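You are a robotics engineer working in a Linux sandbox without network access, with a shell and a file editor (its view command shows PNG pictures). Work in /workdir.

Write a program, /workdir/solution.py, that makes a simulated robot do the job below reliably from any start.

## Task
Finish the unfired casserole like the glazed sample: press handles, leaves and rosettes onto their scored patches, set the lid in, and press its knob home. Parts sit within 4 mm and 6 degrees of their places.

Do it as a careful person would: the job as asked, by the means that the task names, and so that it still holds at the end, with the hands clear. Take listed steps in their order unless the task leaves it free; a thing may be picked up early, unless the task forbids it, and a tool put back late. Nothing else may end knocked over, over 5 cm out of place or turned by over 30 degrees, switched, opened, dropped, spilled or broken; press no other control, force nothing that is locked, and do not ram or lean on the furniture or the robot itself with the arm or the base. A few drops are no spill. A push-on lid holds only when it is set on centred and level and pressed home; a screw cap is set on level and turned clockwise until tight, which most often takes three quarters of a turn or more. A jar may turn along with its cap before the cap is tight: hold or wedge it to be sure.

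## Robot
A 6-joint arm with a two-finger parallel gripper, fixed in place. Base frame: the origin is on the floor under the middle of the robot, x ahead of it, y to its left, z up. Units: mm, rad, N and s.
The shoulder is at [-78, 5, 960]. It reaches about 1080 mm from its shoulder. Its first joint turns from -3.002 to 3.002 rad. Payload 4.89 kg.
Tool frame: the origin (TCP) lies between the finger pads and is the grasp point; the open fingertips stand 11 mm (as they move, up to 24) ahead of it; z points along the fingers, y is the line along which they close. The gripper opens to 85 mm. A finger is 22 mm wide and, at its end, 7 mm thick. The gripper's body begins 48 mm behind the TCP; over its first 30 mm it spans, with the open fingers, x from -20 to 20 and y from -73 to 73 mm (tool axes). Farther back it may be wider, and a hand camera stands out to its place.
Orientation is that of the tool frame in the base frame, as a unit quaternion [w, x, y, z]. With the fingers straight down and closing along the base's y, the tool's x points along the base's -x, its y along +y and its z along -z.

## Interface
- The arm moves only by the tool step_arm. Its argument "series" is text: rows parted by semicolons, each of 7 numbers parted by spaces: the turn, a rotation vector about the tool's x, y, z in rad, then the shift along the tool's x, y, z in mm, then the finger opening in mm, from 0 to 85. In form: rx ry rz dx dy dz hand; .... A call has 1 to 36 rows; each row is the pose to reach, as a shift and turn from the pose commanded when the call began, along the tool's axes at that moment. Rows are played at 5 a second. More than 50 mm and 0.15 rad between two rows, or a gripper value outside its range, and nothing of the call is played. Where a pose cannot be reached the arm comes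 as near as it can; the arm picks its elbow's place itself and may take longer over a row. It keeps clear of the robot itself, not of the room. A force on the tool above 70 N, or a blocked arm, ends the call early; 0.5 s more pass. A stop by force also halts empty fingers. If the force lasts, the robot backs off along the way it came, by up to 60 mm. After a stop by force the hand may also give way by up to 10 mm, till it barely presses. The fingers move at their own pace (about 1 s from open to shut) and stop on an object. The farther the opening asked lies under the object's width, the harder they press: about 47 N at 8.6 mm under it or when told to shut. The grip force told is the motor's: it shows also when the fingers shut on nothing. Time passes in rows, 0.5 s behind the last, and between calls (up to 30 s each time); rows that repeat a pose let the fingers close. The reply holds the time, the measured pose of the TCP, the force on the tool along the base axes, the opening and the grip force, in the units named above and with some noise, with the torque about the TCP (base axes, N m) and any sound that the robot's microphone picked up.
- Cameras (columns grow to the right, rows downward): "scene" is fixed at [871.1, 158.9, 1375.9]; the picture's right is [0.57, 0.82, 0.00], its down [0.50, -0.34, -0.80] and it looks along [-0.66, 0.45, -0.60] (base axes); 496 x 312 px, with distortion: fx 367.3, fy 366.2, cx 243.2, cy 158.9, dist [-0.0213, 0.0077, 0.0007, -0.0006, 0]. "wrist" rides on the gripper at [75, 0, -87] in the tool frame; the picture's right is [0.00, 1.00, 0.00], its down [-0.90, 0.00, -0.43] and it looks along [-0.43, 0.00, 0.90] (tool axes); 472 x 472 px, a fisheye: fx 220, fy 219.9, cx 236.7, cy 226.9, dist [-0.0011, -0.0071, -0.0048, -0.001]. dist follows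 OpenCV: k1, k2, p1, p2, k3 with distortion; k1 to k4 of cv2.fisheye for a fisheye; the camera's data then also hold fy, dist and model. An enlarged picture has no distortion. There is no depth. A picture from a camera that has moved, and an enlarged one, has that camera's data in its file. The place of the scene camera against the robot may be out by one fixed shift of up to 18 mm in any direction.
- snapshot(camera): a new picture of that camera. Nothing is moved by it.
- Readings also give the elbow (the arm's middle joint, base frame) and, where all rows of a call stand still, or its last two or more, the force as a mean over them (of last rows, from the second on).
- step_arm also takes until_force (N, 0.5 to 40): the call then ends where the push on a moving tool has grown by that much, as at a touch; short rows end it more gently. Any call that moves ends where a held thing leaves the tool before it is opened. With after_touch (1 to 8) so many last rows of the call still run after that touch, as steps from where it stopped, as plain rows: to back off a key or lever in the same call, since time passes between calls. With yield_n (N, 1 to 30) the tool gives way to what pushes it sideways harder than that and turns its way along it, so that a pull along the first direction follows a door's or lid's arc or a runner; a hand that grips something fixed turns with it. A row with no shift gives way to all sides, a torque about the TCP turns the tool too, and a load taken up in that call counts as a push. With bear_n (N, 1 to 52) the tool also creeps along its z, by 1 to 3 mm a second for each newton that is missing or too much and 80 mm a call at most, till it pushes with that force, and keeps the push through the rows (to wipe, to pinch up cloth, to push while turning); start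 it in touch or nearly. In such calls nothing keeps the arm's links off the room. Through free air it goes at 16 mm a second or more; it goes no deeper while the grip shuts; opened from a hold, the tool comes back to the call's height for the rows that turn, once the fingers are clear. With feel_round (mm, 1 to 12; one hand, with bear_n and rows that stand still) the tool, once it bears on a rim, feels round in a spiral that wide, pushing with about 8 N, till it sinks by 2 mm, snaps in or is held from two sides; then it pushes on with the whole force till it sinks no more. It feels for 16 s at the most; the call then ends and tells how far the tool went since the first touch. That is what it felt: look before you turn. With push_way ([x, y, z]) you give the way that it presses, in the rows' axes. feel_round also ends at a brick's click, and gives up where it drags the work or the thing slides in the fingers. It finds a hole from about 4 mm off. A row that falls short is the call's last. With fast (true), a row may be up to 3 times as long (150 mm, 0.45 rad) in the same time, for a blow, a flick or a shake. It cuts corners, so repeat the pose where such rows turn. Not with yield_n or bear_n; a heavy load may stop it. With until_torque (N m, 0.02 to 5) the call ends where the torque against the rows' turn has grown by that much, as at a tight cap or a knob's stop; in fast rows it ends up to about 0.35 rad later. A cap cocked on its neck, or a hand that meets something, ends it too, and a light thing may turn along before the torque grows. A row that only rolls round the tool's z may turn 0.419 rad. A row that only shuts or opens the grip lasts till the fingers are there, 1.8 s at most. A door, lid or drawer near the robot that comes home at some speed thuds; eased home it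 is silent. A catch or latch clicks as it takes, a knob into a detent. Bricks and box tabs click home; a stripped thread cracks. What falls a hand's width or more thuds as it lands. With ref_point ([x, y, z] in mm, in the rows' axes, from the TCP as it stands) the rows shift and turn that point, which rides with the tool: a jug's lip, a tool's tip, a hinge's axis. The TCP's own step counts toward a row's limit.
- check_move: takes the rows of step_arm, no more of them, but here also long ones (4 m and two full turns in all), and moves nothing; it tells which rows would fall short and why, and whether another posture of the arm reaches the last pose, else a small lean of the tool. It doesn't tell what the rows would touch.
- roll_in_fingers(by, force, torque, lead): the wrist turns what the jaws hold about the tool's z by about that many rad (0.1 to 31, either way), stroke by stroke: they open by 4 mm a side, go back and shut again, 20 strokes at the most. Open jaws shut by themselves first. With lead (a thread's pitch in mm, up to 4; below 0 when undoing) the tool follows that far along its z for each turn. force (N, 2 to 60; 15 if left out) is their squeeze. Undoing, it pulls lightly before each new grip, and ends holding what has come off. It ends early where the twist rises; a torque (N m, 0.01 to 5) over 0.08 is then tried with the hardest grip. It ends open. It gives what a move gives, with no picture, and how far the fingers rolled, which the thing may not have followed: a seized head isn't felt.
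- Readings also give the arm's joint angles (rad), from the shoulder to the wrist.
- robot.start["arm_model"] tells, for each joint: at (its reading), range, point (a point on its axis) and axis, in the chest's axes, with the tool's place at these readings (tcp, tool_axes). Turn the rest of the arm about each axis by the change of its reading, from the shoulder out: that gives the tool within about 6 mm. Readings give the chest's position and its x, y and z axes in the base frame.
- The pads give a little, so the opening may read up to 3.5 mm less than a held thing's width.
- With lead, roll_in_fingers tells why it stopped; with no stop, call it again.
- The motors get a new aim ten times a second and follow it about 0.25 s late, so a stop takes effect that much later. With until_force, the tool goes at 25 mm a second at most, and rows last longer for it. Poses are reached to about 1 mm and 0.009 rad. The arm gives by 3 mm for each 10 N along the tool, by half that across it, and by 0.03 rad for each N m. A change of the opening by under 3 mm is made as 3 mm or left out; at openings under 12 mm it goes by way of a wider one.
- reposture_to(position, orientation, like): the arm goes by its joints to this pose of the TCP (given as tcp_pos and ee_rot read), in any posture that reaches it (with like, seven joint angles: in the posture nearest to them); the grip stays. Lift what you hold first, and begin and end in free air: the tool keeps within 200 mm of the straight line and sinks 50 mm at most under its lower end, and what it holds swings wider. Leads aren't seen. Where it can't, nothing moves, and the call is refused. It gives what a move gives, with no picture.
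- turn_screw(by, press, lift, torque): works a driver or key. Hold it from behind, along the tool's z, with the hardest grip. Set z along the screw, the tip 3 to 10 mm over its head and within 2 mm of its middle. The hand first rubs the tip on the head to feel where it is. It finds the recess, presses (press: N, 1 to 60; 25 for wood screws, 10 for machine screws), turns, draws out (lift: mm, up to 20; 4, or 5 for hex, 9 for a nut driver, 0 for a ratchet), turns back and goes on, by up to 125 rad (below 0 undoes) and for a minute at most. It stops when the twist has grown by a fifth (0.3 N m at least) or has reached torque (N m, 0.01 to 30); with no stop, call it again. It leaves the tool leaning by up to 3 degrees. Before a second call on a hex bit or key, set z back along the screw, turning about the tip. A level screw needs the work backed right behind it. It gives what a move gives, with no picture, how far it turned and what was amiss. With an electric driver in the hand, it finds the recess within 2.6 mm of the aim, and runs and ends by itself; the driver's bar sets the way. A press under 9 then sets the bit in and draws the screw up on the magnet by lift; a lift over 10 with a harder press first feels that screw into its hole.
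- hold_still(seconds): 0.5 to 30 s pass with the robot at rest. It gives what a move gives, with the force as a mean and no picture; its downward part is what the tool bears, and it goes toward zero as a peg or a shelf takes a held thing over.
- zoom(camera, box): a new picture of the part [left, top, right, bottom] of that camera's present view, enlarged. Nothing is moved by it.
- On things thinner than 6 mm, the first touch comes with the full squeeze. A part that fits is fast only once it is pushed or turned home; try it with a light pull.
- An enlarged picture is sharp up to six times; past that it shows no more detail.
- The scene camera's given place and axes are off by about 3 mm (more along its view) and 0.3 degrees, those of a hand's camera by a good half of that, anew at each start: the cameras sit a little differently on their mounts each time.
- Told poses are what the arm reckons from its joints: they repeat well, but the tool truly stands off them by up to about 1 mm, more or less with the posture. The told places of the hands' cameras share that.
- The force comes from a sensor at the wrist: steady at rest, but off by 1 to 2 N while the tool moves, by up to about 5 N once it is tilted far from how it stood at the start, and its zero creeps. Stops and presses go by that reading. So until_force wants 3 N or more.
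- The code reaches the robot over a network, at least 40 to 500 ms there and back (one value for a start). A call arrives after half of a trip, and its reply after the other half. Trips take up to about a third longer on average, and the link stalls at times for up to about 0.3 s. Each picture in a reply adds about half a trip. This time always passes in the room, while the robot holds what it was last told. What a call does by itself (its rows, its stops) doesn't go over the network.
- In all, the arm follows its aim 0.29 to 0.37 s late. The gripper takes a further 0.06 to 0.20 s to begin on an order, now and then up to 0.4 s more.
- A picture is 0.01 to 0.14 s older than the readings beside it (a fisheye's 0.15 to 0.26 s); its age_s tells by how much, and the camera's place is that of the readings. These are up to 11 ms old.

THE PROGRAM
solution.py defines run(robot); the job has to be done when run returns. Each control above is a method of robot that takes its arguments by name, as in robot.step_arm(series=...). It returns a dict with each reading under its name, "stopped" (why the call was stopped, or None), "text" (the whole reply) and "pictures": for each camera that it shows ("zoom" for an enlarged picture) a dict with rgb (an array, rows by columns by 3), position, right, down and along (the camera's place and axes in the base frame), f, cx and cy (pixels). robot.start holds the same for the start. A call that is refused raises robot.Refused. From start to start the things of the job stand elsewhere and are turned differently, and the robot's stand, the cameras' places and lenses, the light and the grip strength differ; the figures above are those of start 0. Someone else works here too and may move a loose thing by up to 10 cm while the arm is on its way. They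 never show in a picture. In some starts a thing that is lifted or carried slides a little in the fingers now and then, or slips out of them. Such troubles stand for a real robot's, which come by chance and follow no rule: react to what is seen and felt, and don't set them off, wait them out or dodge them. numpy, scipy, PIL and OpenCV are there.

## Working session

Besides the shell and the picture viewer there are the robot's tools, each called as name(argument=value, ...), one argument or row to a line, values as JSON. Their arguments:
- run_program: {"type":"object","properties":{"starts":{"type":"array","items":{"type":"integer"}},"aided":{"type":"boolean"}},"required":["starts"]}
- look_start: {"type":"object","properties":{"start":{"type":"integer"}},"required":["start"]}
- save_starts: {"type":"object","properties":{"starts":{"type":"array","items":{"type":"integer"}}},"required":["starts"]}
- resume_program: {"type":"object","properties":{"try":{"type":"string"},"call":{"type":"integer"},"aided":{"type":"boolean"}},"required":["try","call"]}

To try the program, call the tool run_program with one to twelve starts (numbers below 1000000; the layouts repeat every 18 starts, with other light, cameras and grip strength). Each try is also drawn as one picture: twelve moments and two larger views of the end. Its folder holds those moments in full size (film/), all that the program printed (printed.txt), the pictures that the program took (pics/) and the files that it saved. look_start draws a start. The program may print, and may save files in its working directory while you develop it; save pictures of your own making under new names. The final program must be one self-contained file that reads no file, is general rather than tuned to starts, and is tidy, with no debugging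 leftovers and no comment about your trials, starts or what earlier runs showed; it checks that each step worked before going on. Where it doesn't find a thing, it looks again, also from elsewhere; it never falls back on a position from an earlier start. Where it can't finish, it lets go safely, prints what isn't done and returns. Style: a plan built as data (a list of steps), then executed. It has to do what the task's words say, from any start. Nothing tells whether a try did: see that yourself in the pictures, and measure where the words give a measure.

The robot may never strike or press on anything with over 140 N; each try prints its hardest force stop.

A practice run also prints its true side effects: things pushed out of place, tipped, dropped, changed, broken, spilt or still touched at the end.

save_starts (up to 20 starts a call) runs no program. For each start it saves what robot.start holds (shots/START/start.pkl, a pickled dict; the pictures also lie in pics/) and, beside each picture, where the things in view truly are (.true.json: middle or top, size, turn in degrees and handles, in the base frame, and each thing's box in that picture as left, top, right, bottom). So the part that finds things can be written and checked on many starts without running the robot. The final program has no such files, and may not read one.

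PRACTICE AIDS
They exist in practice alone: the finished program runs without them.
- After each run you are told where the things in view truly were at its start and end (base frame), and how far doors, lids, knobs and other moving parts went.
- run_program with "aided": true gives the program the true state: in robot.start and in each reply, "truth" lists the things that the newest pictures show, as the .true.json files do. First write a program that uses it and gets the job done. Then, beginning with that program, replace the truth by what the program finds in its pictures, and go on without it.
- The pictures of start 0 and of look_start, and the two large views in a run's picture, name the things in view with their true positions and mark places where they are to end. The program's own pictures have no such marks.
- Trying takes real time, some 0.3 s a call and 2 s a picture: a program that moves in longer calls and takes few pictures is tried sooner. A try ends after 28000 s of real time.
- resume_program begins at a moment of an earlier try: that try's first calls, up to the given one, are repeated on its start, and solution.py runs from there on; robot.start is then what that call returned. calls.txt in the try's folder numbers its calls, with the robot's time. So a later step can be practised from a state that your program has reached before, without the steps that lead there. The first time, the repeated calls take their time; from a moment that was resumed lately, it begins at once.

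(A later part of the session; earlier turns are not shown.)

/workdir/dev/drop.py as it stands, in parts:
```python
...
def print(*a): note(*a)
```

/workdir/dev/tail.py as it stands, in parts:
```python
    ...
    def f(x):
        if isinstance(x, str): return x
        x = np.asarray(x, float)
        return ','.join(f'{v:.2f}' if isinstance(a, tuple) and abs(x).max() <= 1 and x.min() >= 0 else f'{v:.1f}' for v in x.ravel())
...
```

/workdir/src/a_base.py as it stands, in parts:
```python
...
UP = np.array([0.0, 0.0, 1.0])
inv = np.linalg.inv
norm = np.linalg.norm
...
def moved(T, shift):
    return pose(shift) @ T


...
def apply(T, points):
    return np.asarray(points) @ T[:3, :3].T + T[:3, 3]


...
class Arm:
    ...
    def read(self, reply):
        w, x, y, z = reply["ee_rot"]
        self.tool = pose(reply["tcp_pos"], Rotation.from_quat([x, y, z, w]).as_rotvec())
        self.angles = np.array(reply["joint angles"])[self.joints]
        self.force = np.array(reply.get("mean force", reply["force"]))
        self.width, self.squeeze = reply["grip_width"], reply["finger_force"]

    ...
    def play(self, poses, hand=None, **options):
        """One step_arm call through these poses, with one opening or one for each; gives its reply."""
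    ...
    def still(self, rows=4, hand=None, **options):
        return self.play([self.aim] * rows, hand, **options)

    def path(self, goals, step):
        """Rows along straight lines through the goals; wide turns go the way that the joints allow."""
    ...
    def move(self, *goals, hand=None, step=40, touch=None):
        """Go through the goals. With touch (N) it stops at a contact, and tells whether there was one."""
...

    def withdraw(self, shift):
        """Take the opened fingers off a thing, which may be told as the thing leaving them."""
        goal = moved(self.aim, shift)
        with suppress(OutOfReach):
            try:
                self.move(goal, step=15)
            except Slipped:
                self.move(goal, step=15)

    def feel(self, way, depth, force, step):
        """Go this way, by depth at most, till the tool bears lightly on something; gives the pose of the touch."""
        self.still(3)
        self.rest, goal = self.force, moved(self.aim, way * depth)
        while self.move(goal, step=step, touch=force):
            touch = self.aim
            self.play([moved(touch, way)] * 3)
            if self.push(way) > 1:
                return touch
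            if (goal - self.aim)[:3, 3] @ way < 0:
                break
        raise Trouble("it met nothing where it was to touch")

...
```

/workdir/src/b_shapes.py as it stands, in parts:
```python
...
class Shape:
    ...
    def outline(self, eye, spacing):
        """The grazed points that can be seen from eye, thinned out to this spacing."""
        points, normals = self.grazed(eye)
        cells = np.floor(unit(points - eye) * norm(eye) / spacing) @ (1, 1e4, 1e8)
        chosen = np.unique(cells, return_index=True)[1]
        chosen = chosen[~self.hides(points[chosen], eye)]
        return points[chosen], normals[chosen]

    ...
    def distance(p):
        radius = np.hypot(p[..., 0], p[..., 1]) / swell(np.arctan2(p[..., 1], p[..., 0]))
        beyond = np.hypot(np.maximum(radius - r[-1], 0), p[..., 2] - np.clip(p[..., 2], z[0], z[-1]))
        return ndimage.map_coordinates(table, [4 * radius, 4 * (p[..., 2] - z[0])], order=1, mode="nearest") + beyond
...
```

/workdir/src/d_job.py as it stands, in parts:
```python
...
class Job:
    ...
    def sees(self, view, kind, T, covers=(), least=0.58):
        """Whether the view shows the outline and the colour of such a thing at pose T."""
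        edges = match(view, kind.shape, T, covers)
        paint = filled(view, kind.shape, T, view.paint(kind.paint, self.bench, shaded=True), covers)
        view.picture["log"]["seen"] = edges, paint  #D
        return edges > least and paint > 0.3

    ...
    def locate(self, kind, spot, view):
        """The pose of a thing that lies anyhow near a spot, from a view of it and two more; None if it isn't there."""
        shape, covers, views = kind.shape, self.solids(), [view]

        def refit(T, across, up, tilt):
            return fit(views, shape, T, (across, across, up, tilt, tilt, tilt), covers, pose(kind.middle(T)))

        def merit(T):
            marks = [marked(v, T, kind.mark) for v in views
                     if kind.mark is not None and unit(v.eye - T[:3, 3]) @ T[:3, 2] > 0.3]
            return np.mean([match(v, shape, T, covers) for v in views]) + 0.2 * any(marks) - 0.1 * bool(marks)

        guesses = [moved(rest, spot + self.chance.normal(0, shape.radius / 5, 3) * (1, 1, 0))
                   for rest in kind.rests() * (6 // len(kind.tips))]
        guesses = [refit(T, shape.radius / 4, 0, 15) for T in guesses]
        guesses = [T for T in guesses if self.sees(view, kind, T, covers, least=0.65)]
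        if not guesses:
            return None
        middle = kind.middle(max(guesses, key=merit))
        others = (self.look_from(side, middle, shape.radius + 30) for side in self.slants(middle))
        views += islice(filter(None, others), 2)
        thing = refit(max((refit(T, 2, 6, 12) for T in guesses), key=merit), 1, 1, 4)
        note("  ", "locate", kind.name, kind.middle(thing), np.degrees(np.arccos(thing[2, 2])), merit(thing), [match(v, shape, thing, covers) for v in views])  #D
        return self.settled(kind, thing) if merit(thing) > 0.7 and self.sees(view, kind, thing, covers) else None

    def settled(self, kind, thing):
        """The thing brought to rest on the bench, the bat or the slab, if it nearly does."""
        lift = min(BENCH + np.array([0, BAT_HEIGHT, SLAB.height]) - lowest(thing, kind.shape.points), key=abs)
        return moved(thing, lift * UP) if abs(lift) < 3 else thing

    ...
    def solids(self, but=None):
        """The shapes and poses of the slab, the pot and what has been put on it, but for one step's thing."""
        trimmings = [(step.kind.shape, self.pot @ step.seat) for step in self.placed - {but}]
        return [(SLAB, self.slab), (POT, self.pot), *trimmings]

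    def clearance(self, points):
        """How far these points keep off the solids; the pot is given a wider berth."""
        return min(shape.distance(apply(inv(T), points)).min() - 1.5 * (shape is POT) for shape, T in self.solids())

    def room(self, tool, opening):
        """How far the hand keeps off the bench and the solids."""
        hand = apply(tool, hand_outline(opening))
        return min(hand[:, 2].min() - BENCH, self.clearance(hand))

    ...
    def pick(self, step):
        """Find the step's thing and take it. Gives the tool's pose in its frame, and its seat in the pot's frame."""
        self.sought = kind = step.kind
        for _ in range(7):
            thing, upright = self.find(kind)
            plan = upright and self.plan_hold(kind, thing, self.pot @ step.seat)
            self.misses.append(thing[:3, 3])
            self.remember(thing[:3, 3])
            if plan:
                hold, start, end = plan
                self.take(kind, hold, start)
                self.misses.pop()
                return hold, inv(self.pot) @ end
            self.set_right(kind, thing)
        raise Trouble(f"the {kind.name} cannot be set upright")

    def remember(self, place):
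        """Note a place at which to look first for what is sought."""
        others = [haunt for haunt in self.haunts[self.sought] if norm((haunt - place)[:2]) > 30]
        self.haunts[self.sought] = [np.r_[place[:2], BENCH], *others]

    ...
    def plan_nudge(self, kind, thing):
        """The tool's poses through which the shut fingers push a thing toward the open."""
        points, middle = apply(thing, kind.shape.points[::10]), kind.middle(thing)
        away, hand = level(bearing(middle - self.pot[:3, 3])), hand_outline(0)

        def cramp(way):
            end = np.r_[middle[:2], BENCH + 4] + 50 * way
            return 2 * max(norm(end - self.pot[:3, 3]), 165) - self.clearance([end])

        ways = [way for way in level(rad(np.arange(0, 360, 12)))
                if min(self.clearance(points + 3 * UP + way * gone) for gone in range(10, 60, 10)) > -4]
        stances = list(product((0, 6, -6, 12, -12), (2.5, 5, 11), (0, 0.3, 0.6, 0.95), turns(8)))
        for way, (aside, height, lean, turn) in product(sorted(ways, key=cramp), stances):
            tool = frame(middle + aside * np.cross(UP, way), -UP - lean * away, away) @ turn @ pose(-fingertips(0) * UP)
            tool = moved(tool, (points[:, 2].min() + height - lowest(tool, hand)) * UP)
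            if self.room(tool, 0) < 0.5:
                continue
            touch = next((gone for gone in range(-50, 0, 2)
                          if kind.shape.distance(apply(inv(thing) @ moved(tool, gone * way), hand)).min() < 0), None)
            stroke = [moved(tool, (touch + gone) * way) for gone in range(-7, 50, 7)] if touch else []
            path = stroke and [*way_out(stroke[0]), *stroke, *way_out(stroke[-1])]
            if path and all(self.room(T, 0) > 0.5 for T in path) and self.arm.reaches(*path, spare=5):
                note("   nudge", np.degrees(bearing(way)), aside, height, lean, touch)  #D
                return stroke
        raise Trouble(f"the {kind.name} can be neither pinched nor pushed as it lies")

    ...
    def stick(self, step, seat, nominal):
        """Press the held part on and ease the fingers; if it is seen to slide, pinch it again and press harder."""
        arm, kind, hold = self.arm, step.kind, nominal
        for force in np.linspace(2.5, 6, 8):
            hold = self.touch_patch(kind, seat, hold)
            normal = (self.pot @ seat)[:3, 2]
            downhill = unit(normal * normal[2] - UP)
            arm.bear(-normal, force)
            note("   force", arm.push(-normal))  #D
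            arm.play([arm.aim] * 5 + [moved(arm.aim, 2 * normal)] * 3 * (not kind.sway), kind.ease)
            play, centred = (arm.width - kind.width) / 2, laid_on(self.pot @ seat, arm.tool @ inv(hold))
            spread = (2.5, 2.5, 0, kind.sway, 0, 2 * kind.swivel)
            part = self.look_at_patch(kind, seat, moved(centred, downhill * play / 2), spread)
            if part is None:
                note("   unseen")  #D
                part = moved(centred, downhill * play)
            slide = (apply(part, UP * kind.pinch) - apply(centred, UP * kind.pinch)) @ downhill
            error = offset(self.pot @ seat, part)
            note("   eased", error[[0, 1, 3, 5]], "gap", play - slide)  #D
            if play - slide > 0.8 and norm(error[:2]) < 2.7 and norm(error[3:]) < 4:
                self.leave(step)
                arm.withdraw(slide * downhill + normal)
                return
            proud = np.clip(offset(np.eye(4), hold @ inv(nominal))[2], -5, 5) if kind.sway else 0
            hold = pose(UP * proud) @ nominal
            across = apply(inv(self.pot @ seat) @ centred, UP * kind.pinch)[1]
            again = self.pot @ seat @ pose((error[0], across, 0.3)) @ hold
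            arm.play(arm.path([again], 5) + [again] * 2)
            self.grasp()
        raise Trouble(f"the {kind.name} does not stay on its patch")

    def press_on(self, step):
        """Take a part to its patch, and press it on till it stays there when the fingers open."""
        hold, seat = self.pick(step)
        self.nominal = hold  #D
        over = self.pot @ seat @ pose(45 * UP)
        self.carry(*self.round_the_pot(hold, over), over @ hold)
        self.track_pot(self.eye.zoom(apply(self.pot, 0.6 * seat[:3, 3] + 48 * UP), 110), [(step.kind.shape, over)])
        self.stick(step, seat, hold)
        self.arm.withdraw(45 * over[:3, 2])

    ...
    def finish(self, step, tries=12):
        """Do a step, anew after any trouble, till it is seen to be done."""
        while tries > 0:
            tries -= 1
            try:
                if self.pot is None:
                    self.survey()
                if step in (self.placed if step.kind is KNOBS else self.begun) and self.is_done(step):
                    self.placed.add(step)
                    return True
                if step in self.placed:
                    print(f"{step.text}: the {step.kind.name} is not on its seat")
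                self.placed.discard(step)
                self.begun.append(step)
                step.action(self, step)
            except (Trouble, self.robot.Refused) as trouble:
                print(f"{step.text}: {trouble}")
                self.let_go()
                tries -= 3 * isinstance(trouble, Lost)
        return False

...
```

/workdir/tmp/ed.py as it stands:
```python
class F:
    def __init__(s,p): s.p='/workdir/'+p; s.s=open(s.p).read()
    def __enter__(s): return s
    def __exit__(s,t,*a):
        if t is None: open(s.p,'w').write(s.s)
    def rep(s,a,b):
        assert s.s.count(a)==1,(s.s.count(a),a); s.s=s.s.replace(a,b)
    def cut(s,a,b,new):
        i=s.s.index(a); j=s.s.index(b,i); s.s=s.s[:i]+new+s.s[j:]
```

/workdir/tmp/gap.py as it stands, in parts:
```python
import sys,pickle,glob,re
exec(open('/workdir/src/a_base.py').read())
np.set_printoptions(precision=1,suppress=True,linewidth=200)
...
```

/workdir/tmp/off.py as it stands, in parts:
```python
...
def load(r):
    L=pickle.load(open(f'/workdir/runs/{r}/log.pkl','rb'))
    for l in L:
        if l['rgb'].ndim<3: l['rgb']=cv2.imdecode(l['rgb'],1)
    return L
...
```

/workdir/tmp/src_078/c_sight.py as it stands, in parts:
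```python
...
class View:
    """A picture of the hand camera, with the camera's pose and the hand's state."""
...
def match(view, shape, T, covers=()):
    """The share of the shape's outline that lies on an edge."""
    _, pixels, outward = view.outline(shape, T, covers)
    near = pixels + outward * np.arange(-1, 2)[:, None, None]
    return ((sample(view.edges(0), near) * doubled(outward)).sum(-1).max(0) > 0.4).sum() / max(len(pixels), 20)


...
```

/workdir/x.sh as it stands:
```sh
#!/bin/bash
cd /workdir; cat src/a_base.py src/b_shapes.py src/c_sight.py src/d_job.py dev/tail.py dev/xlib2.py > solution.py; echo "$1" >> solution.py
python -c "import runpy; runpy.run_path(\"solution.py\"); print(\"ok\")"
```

```bash
cd /workdir && cat > tmp/pen.py <<'E'
import sys,glob,re
exec(open('/workdir/tmp/off.py').read().split('def tpot')[0])
out=[]
for d in sorted(sum((glob.glob(f'runs/{r}_*') for r in '072 073 074 075 076 078 079'.split()),[])):
    try: lines=[l for l in open(d+'/notes.txt') if ' locate ' in l]
    except FileNotFoundError: continue
    if not lines: continue
    L=pickle.load(open(d+'/log.pkl','rb'))
    for l in lines:
        w=l.split(); mid=np.array(w[2].split(','),float); merit=float(w[4]); i=int(w[-2][1:])
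        if merit<0.62: continue
        hit=[(k,f) for k in range(max(0,i-16),i+1) for f in L[k]['fits'] if f[0].lower()==w[1] and norm(apply(f[1],UP*globals()[f[0]].height/2)-mid)<0.1]
        if not hit: continue
        s,T,g,cov=hit[-1][1]; S=globals()[s]; cov=[(globals()[a],b) for a,b in cov]
        depth=np.min([c.distance(apply(inv(P)@T,S.points[::10])) for c,P in cov],0)
        vis=[]
        for k in sorted({k for k,_ in hit}):
            v=View(dict(L[k],rgb=cv2.imdecode(L[k]['rgb'],1)),L[k]['tool'],L[k]['w'],L[k]['mount']); vis.append(len(v.outline(S,T,cov)[0])/max(1,len(v.outline(S,T)[0])))
        out.append((d[5:],i,w[1],mid,merit,(depth<-2).mean(),depth.min(),vis))
print(len(out))
for o in out:
    if o[5]>0.005 or o[4]<0.8 or min(o[7])<0.5 or len(o[7])<3: print(*o[:3],np.round(o[3]),o[4],'pen %.2f %.1f'%o[5:7],np.round(o[7],2))
E
python tmp/pen.py
```

```text
356
072_start100 134 handle [463. 571. 746.] 0.86 pen 0.03 -3.4 [0.8 0.6 0.7]
072_start100 138 handle [461. 569. 746.] 0.85 pen 0.01 -2.6 [0.8 0.6 0.7]
072_start100 172 handle [463. 571. 745.] 0.86 pen 0.01 -2.5 [0.8 0.7 0.8]
072_start100 176 handle [460. 568. 746.] 0.81 pen 0.07 -5.1 [0.8 0.8 0.7 0.8 0.7 0.7]
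072_start100 205 handle [463. 571. 746.] 0.86 pen 0.04 -3.8 [0.9 0.6 0.7]
072_start100 211 handle [460. 569. 746.] 0.86 pen 0.02 -3.0 [0.9 0.9 0.7 0.7 0.7 0.8]
072_start100 283 handle [462. 571. 745.] 0.65 pen 0.00 -2.2 [0.9 0.6 0.8]
072_start100 302 handle [461. 568. 748.] 0.69 pen 0.15 -9.6 [0.8 0.7 0.7]
072_start100 325 handle [460. 569. 746.] 0.88 pen 0.01 -2.8 [0.9 0.7 0.8]
072_start100 344 handle [460. 569. 746.] 0.86 pen 0.03 -3.3 [0.8 0.6 0.8]
072_start100 346 handle [460. 569. 746.] 0.85 pen 0.03 -3.4 [0.8 0.7 0.7]
072_start100 391 handle [365. 776. 764.] 0.64 pen 0.06 -4.0 [0.6 0.8 0.1]
072_start100 484 handle [463. 571. 746.] 0.83 pen 0.03 -3.4 [0.9 0.7 0.7]
072_start100 505 handle [460. 569. 745.] 0.85 pen 0.01 -2.8 [0.8 0.7 0.7]
072_start100 569 handle [461. 569. 746.] 0.84 pen 0.02 -2.8 [0.8 0.6 0.7]
072_start100 571 handle [461. 569. 746.] 0.87 pen 0.01 -2.4 [0.9 0.7 0.7]
072_start100 824 knob [523. 485. 781.] 0.68 pen 0.00 -0.8 [1. 1. 1.]
072_start100 894 knob [523. 485. 781.] 0.71 pen 0.00 -1.0 [1. 1. 1.]
072_start101 174 handle [363. 621. 748.] 0.69 pen 0.02 -3.1 [0.9 0.7 0.8]
072_start101 176 handle [363. 621. 748.] 0.67 pen 0.05 -4.0 [0.8 0.7 0.8]
072_start101 178 handle [363. 621. 748.] 0.69 pen 0.02 -3.3 [0.8 0.7 0.8]
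072_start101 180 handle [370. 748. 757.] 0.71 pen 0.17 -5.3 [0.4 0.2 0.7]
072_start101 217 handle [363. 621. 749.] 0.89 pen 0.00 -0.5 [0.5 0.7 0.8]
072_start101 293 handle [363. 621. 748.] 0.69 pen 0.01 -2.1 [0.8 0.8 0.7 0.8]
072_start101 297 handle [363. 621. 748.] 0.65 pen 0.01 -2.3 [0.8 0.8 0.8]
072_start101 299 handle [325. 643. 771.] 0.75 pen 0.35 -5.8 [0.1 0.4 0.3]
072_start101 317 handle [363. 621. 749.] 0.87 pen 0.00 -0.2 [0.5 0.5 0.5 0.7 0.8]
072_start101 319 handle [363. 621. 749.] 0.91 pen 0.00 -0.3 [0.4 0.7 0.8]
072_start101 321 handle [363. 621. 749.] 0.87 pen 0.00 -0.3 [0.5 0.4 0.7 0.8 0.8 0.8]
072_start101 323 handle [363. 621. 749.] 0.9 pen 0.00 -0.4 [0.4 0.7 0.8]
072_start101 325 handle [363. 621. 749.] 0.9 pen 0.00 -0.1 [0.5 0.5 0.7 0.8 0.7 0.8]
072_start101 431 handle [363. 621. 748.] 0.71 pen 0.00 -2.1 [0.8 0.7 0.8]
072_start101 435 handle [363. 621. 748.] 0.68 pen 0.06 -4.0 [0.9 0.7 0.8]
072_start102 131 handle [420. 485. 747.] 0.62 pen 0.06 -4.0 [0.4 0.6 0.6]
072_start102 150 handle [428. 493. 750.] 0.67 pen 0.09 -4.0 [0.9 0.9 0.9]
072_start102 299 handle [427. 493. 756.] 0.62 pen 0.00 -1.3 [0.8 1.  1. ]
072_start102 303 handle [427. 493. 756.] 0.71 pen 0.00 -1.3 [0.8 1.  1. ]
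076_start107 155 handle [355. 743. 748.] 0.67 pen 0.09 -4.0 [0.4 0.6 0.6]
076_start107 166 handle [314. 547. 761.] 0.86 pen 0.04 -4.0 [0.5]
076_start107 226 handle [284. 714. 757.] 0.81 pen 0.01 -2.8 [0.7 0.9 0.7]
076_start107 288 handle [282. 710. 756.] 0.77 pen 0.01 -2.7 [0.6 0.9 0.7]
076_start107 361 handle [421. 602. 766.] 0.96 pen 0.37 -5.3 [0.4]
076_start107 378 handle [411. 562. 745.] 0.76 pen 0.17 -4.0 [0.1 0.4 0.4]
076_start107 396 handle [425. 567. 753.] 0.71 pen 0.09 -4.0 [0.2 0.7 0.8]
076_start107 412 handle [427. 571. 750.] 0.73 pen 0.11 -4.0 [0.2 0.8 0.7]
076_start107 427 handle [428. 573. 751.] 0.71 pen 0.16 -4.0 [0.2 0.7 0.6]
076_start107 443 handle [419. 562. 752.] 0.69 pen 0.10 -4.0 [0.2 0.8 0.9]
076_start107 445 handle [428. 571. 751.] 0.7 pen 0.15 -4.0 [0.2 0.8 0.6]
076_start107 447 handle [423. 565. 750.] 0.69 pen 0.11 -4.0 [0.2 0.8 0.7]
076_start107 449 handle [415. 560. 751.] 0.63 pen 0.06 -4.0 [0.2 0.9 0.7]
076_start107 451 handle [418. 562. 751.] 0.71 pen 0.09 -4.0 [0.2 0.7 0.8]
076_start107 466 handle [428. 574. 750.] 0.74 pen 0.18 -4.0 [0.2 0.7 0.6]
079_start42 100 handle [249. 741. 748.] 0.65 pen 0.08 -4.0 [0.4 0.8 0.7]
079_start46 87 handle [457. 741. 762.] 0.68 pen 0.19 -5.1 [0.4 0.5 0.5]
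079_start46 89 handle [458. 651. 762.] 1.0 pen 0.29 -5.4 [0.3]
079_start46 106 handle [446. 589. 758.] 0.63 pen 0.07 -4.0 [0.2 0.9 0.9]
079_start46 112 handle [442. 586. 756.] 0.65 pen 0.06 -4.0 [0.2 0.8 0.9]
079_start46 138 handle [468. 668. 782.] 0.92 pen 0.30 -5.3 [0.2 0.3 0.3]
079_start46 157 handle [446. 594. 752.] 0.68 pen 0.06 -4.0 [0.3 0.7 0.8]
079_start46 159 handle [465. 638. 734.] 0.67 pen 0.07 -4.0 [0.1 0.4 0.6]
```

```bash
cd /workdir && python - <<'E'
import sys; sys.path.insert(0,'tmp')
from ed import F
with F('src/d_job.py') as f:
    f.rep('''            return np.mean([match(v, shape, T, covers) for v in views]) + 0.2 * any(marks) - 0.1 * bool(marks)
''','''            edges = np.mean([match(v, shape, T, covers) for v in views])
            buried = np.mean(self.gaps(apply(T, shape.points[::20])) < -3.5)
            return edges - 1.5 * buried + 0.2 * any(marks) - 0.1 * bool(marks)
''')
    f.rep('''        return self.settled(kind, thing) if merit(thing) > 0.7 and self.sees(view, kind, thing, covers) else None
''','''        sure = len(views) > 1 and merit(thing) > 0.7 and self.sees(view, kind, thing, covers)
        return self.settled(kind, thing) if sure else None
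''')
    f.cut('    def clearance(self, points):','    def room(','''    def gaps(self, points):
        """How far each of these points keeps off the solids; the pot is given a wider berth."""
        return np.min([shape.distance(apply(inv(T), points)) - 1.5 * (shape is POT) for shape, T in self.solids()], 0)

''')
    f.rep('self.clearance(hand))','self.gaps(hand).min())')
    f.rep('self.clearance([end])','self.gaps([end])[0]')
    f.rep('min(self.clearance(points + 3 * UP + way * gone) for','min(self.gaps(points + 3 * UP + way * gone).min() for')
    f.rep('''        self.sought = kind = step.kind
''','''        kind = step.kind
''')
    f.rep('''        while tries > 0:
''','''        self.sought = step.kind
        while tries > 0:
''')
    f.rep('''is not on its seat")
''','''is not on its seat")
                    self.remember(apply(self.pot @ step.seat, 80 * UP))
''')
    f.rep('''            normal = (self.pot @ seat)[:3, 2]
''','''            normal, touch = (self.pot @ seat)[:3, 2], arm.tool
''')
    f.rep('''            arm.play([arm.aim] * 5 + [moved(arm.aim, 2 * normal)] * 3 * (not kind.sway), kind.ease)
''','''            arm.still(5, kind.ease)
            drift = min((arm.tool - touch)[:3, 3] @ downhill, 0)
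            arm.play([moved(arm.aim, 2 * normal * (not kind.sway) - drift * downhill)] * 3)
''')
    f.rep('''                arm.withdraw(slide * downhill + normal)
''','''                arm.withdraw(slide * downhill + normal, hand=max(kind.ease, 27))
                arm.withdraw(0.7 * kind.shape.height * normal, step=3)
''')
    f.rep('''        self.arm.withdraw(45 * over[:3, 2])''','''        self.arm.withdraw((45 - 0.7 * step.kind.shape.height) * over[:3, 2])''')
with F('src/a_base.py') as f:
    f.cut('    def withdraw(','    def feel(','''    def withdraw(self, shift, hand=None, step=15):
        """Take the opened fingers off a thing, which may be told as the thing leaving them."""
        goal = moved(self.aim, shift)
        with suppress(OutOfReach):
            try:
                self.move(goal, hand=hand, step=step)
            except Slipped:
                self.move(goal, step=step)

''')
E
grep -n "clearance" src/*.py; sed -n '/def stick/,/---- lid and knob/p' src/d_job.py
```

```text
    def stick(self, step, seat, nominal):
        """Press the held part on and ease the fingers; if it is seen to slide, pinch it again and press harder."""
        arm, kind, hold = self.arm, step.kind, nominal
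        for force in np.linspace(2.5, 6, 8):
            hold = self.touch_patch(kind, seat, hold)
            normal, touch = (self.pot @ seat)[:3, 2], arm.tool
            downhill = unit(normal * normal[2] - UP)
            arm.bear(-normal, force)
            note("   force", arm.push(-normal))  #D
            arm.still(5, kind.ease)
            drift = min((arm.tool - touch)[:3, 3] @ downhill, 0)
            arm.play([moved(arm.aim, 2 * normal * (not kind.sway) - drift * downhill)] * 3)
            play, centred = (arm.width - kind.width) / 2, laid_on(self.pot @ seat, arm.tool @ inv(hold))
            spread = (2.5, 2.5, 0, kind.sway, 0, 2 * kind.swivel)
            part = self.look_at_patch(kind, seat, moved(centred, downhill * play / 2), spread)
            if part is None:
                note("   unseen")  #D
                part = moved(centred, downhill * play)
            slide = (apply(part, UP * kind.pinch) - apply(centred, UP * kind.pinch)) @ downhill
            error = offset(self.pot @ seat, part)
            note("   eased", error[[0, 1, 3, 5]], "gap", play - slide)  #D
            if play - slide > 0.8 and norm(error[:2]) < 2.7 and norm(error[3:]) < 4:
                self.leave(step)
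                arm.withdraw(slide * downhill + normal, hand=max(kind.ease, 27))
                arm.withdraw(0.7 * kind.shape.height * normal, step=3)
                return
            proud = np.clip(offset(np.eye(4), hold @ inv(nominal))[2], -5, 5) if kind.sway else 0
            hold = pose(UP * proud) @ nominal
            across = apply(inv(self.pot @ seat) @ centred, UP * kind.pinch)[1]
            again = self.pot @ seat @ pose((error[0], across, 0.3)) @ hold
            arm.play(arm.path([again], 5) + [again] * 2)
            self.grasp()
        raise Trouble(f"the {kind.name} does not stay on its patch")

    def press_on(self, step):
        """Take a part to its patch, and press it on till it stays there when the fingers open."""
        hold, seat = self.pick(step)
        self.nominal = hold  #D
        over = self.pot @ seat @ pose(45 * UP)
        self.carry(*self.round_the_pot(hold, over), over @ hold)
        self.track_pot(self.eye.zoom(apply(self.pot, 0.6 * seat[:3, 3] + 48 * UP), 110), [(step.kind.shape, over)])
        self.stick(step, seat, hold)
        self.arm.withdraw((45 - 0.7 * step.kind.shape.height) * over[:3, 2])

    # ---- lid and knob
```

```bash
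cd /workdir && python - <<'E'
import sys; sys.path.insert(0,'tmp')
from ed import F
with F('src/d_job.py') as f:
    f.rep('''hand=max(kind.ease, 27))
                arm.withdraw(0.7 * kind.shape.height * normal, step=3)
''','''hand=max(kind.ease, 25))
''')
    f.rep('''        self.arm.withdraw((45 - 0.7 * step.kind.shape.height) * over[:3, 2])''','''        self.arm.withdraw(20 * over[:3, 2], step=3)
        self.arm.withdraw(25 * over[:3, 2])''')
E
cat > tmp/judge.py <<'E'
# judge.py: lines "start: x y z yaw ..." for 2 handles, 2 leaves, 2 rosettes, lid, knob, pot
import sys,numpy as np
for line in sys.stdin:
    if not line.strip(): continue
    s,rest=line.split(':'); v=np.array(rest.replace(',',' ').split(),float).reshape(9,4); pot=v[8]; d=[];a=[]
    for i,(r,z,deg,per) in enumerate([(98.3,40.7,90,180)]*2+[(90.3,33.1,54,180)]*2+[(90.3,33.1,18,45)]*2):
        best=min(((np.linalg.norm(v[i,:3]-pot[:3]-(r*np.cos(b),r*np.sin(b),z)),b) for b in np.radians(pot[3]-90+np.array([deg,-deg]))))
        d.append(best[0]); a.append(abs((v[i,3]-np.degrees(best[1])-90+per/2)%per-per/2))
    d+=[np.linalg.norm(v[6,:3]-pot[:3]-(0,0,70)),np.linalg.norm(v[7,:3]-v[6,:3]-(0,0,20))]
    print(s,'worst %.1f mm %.0f deg'%(max(d),max(a)),'OK' if max(d)<4 and max(a)<6 else 'BAD')
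E
./build.sh dev
```

```text
1488 solution.py
```

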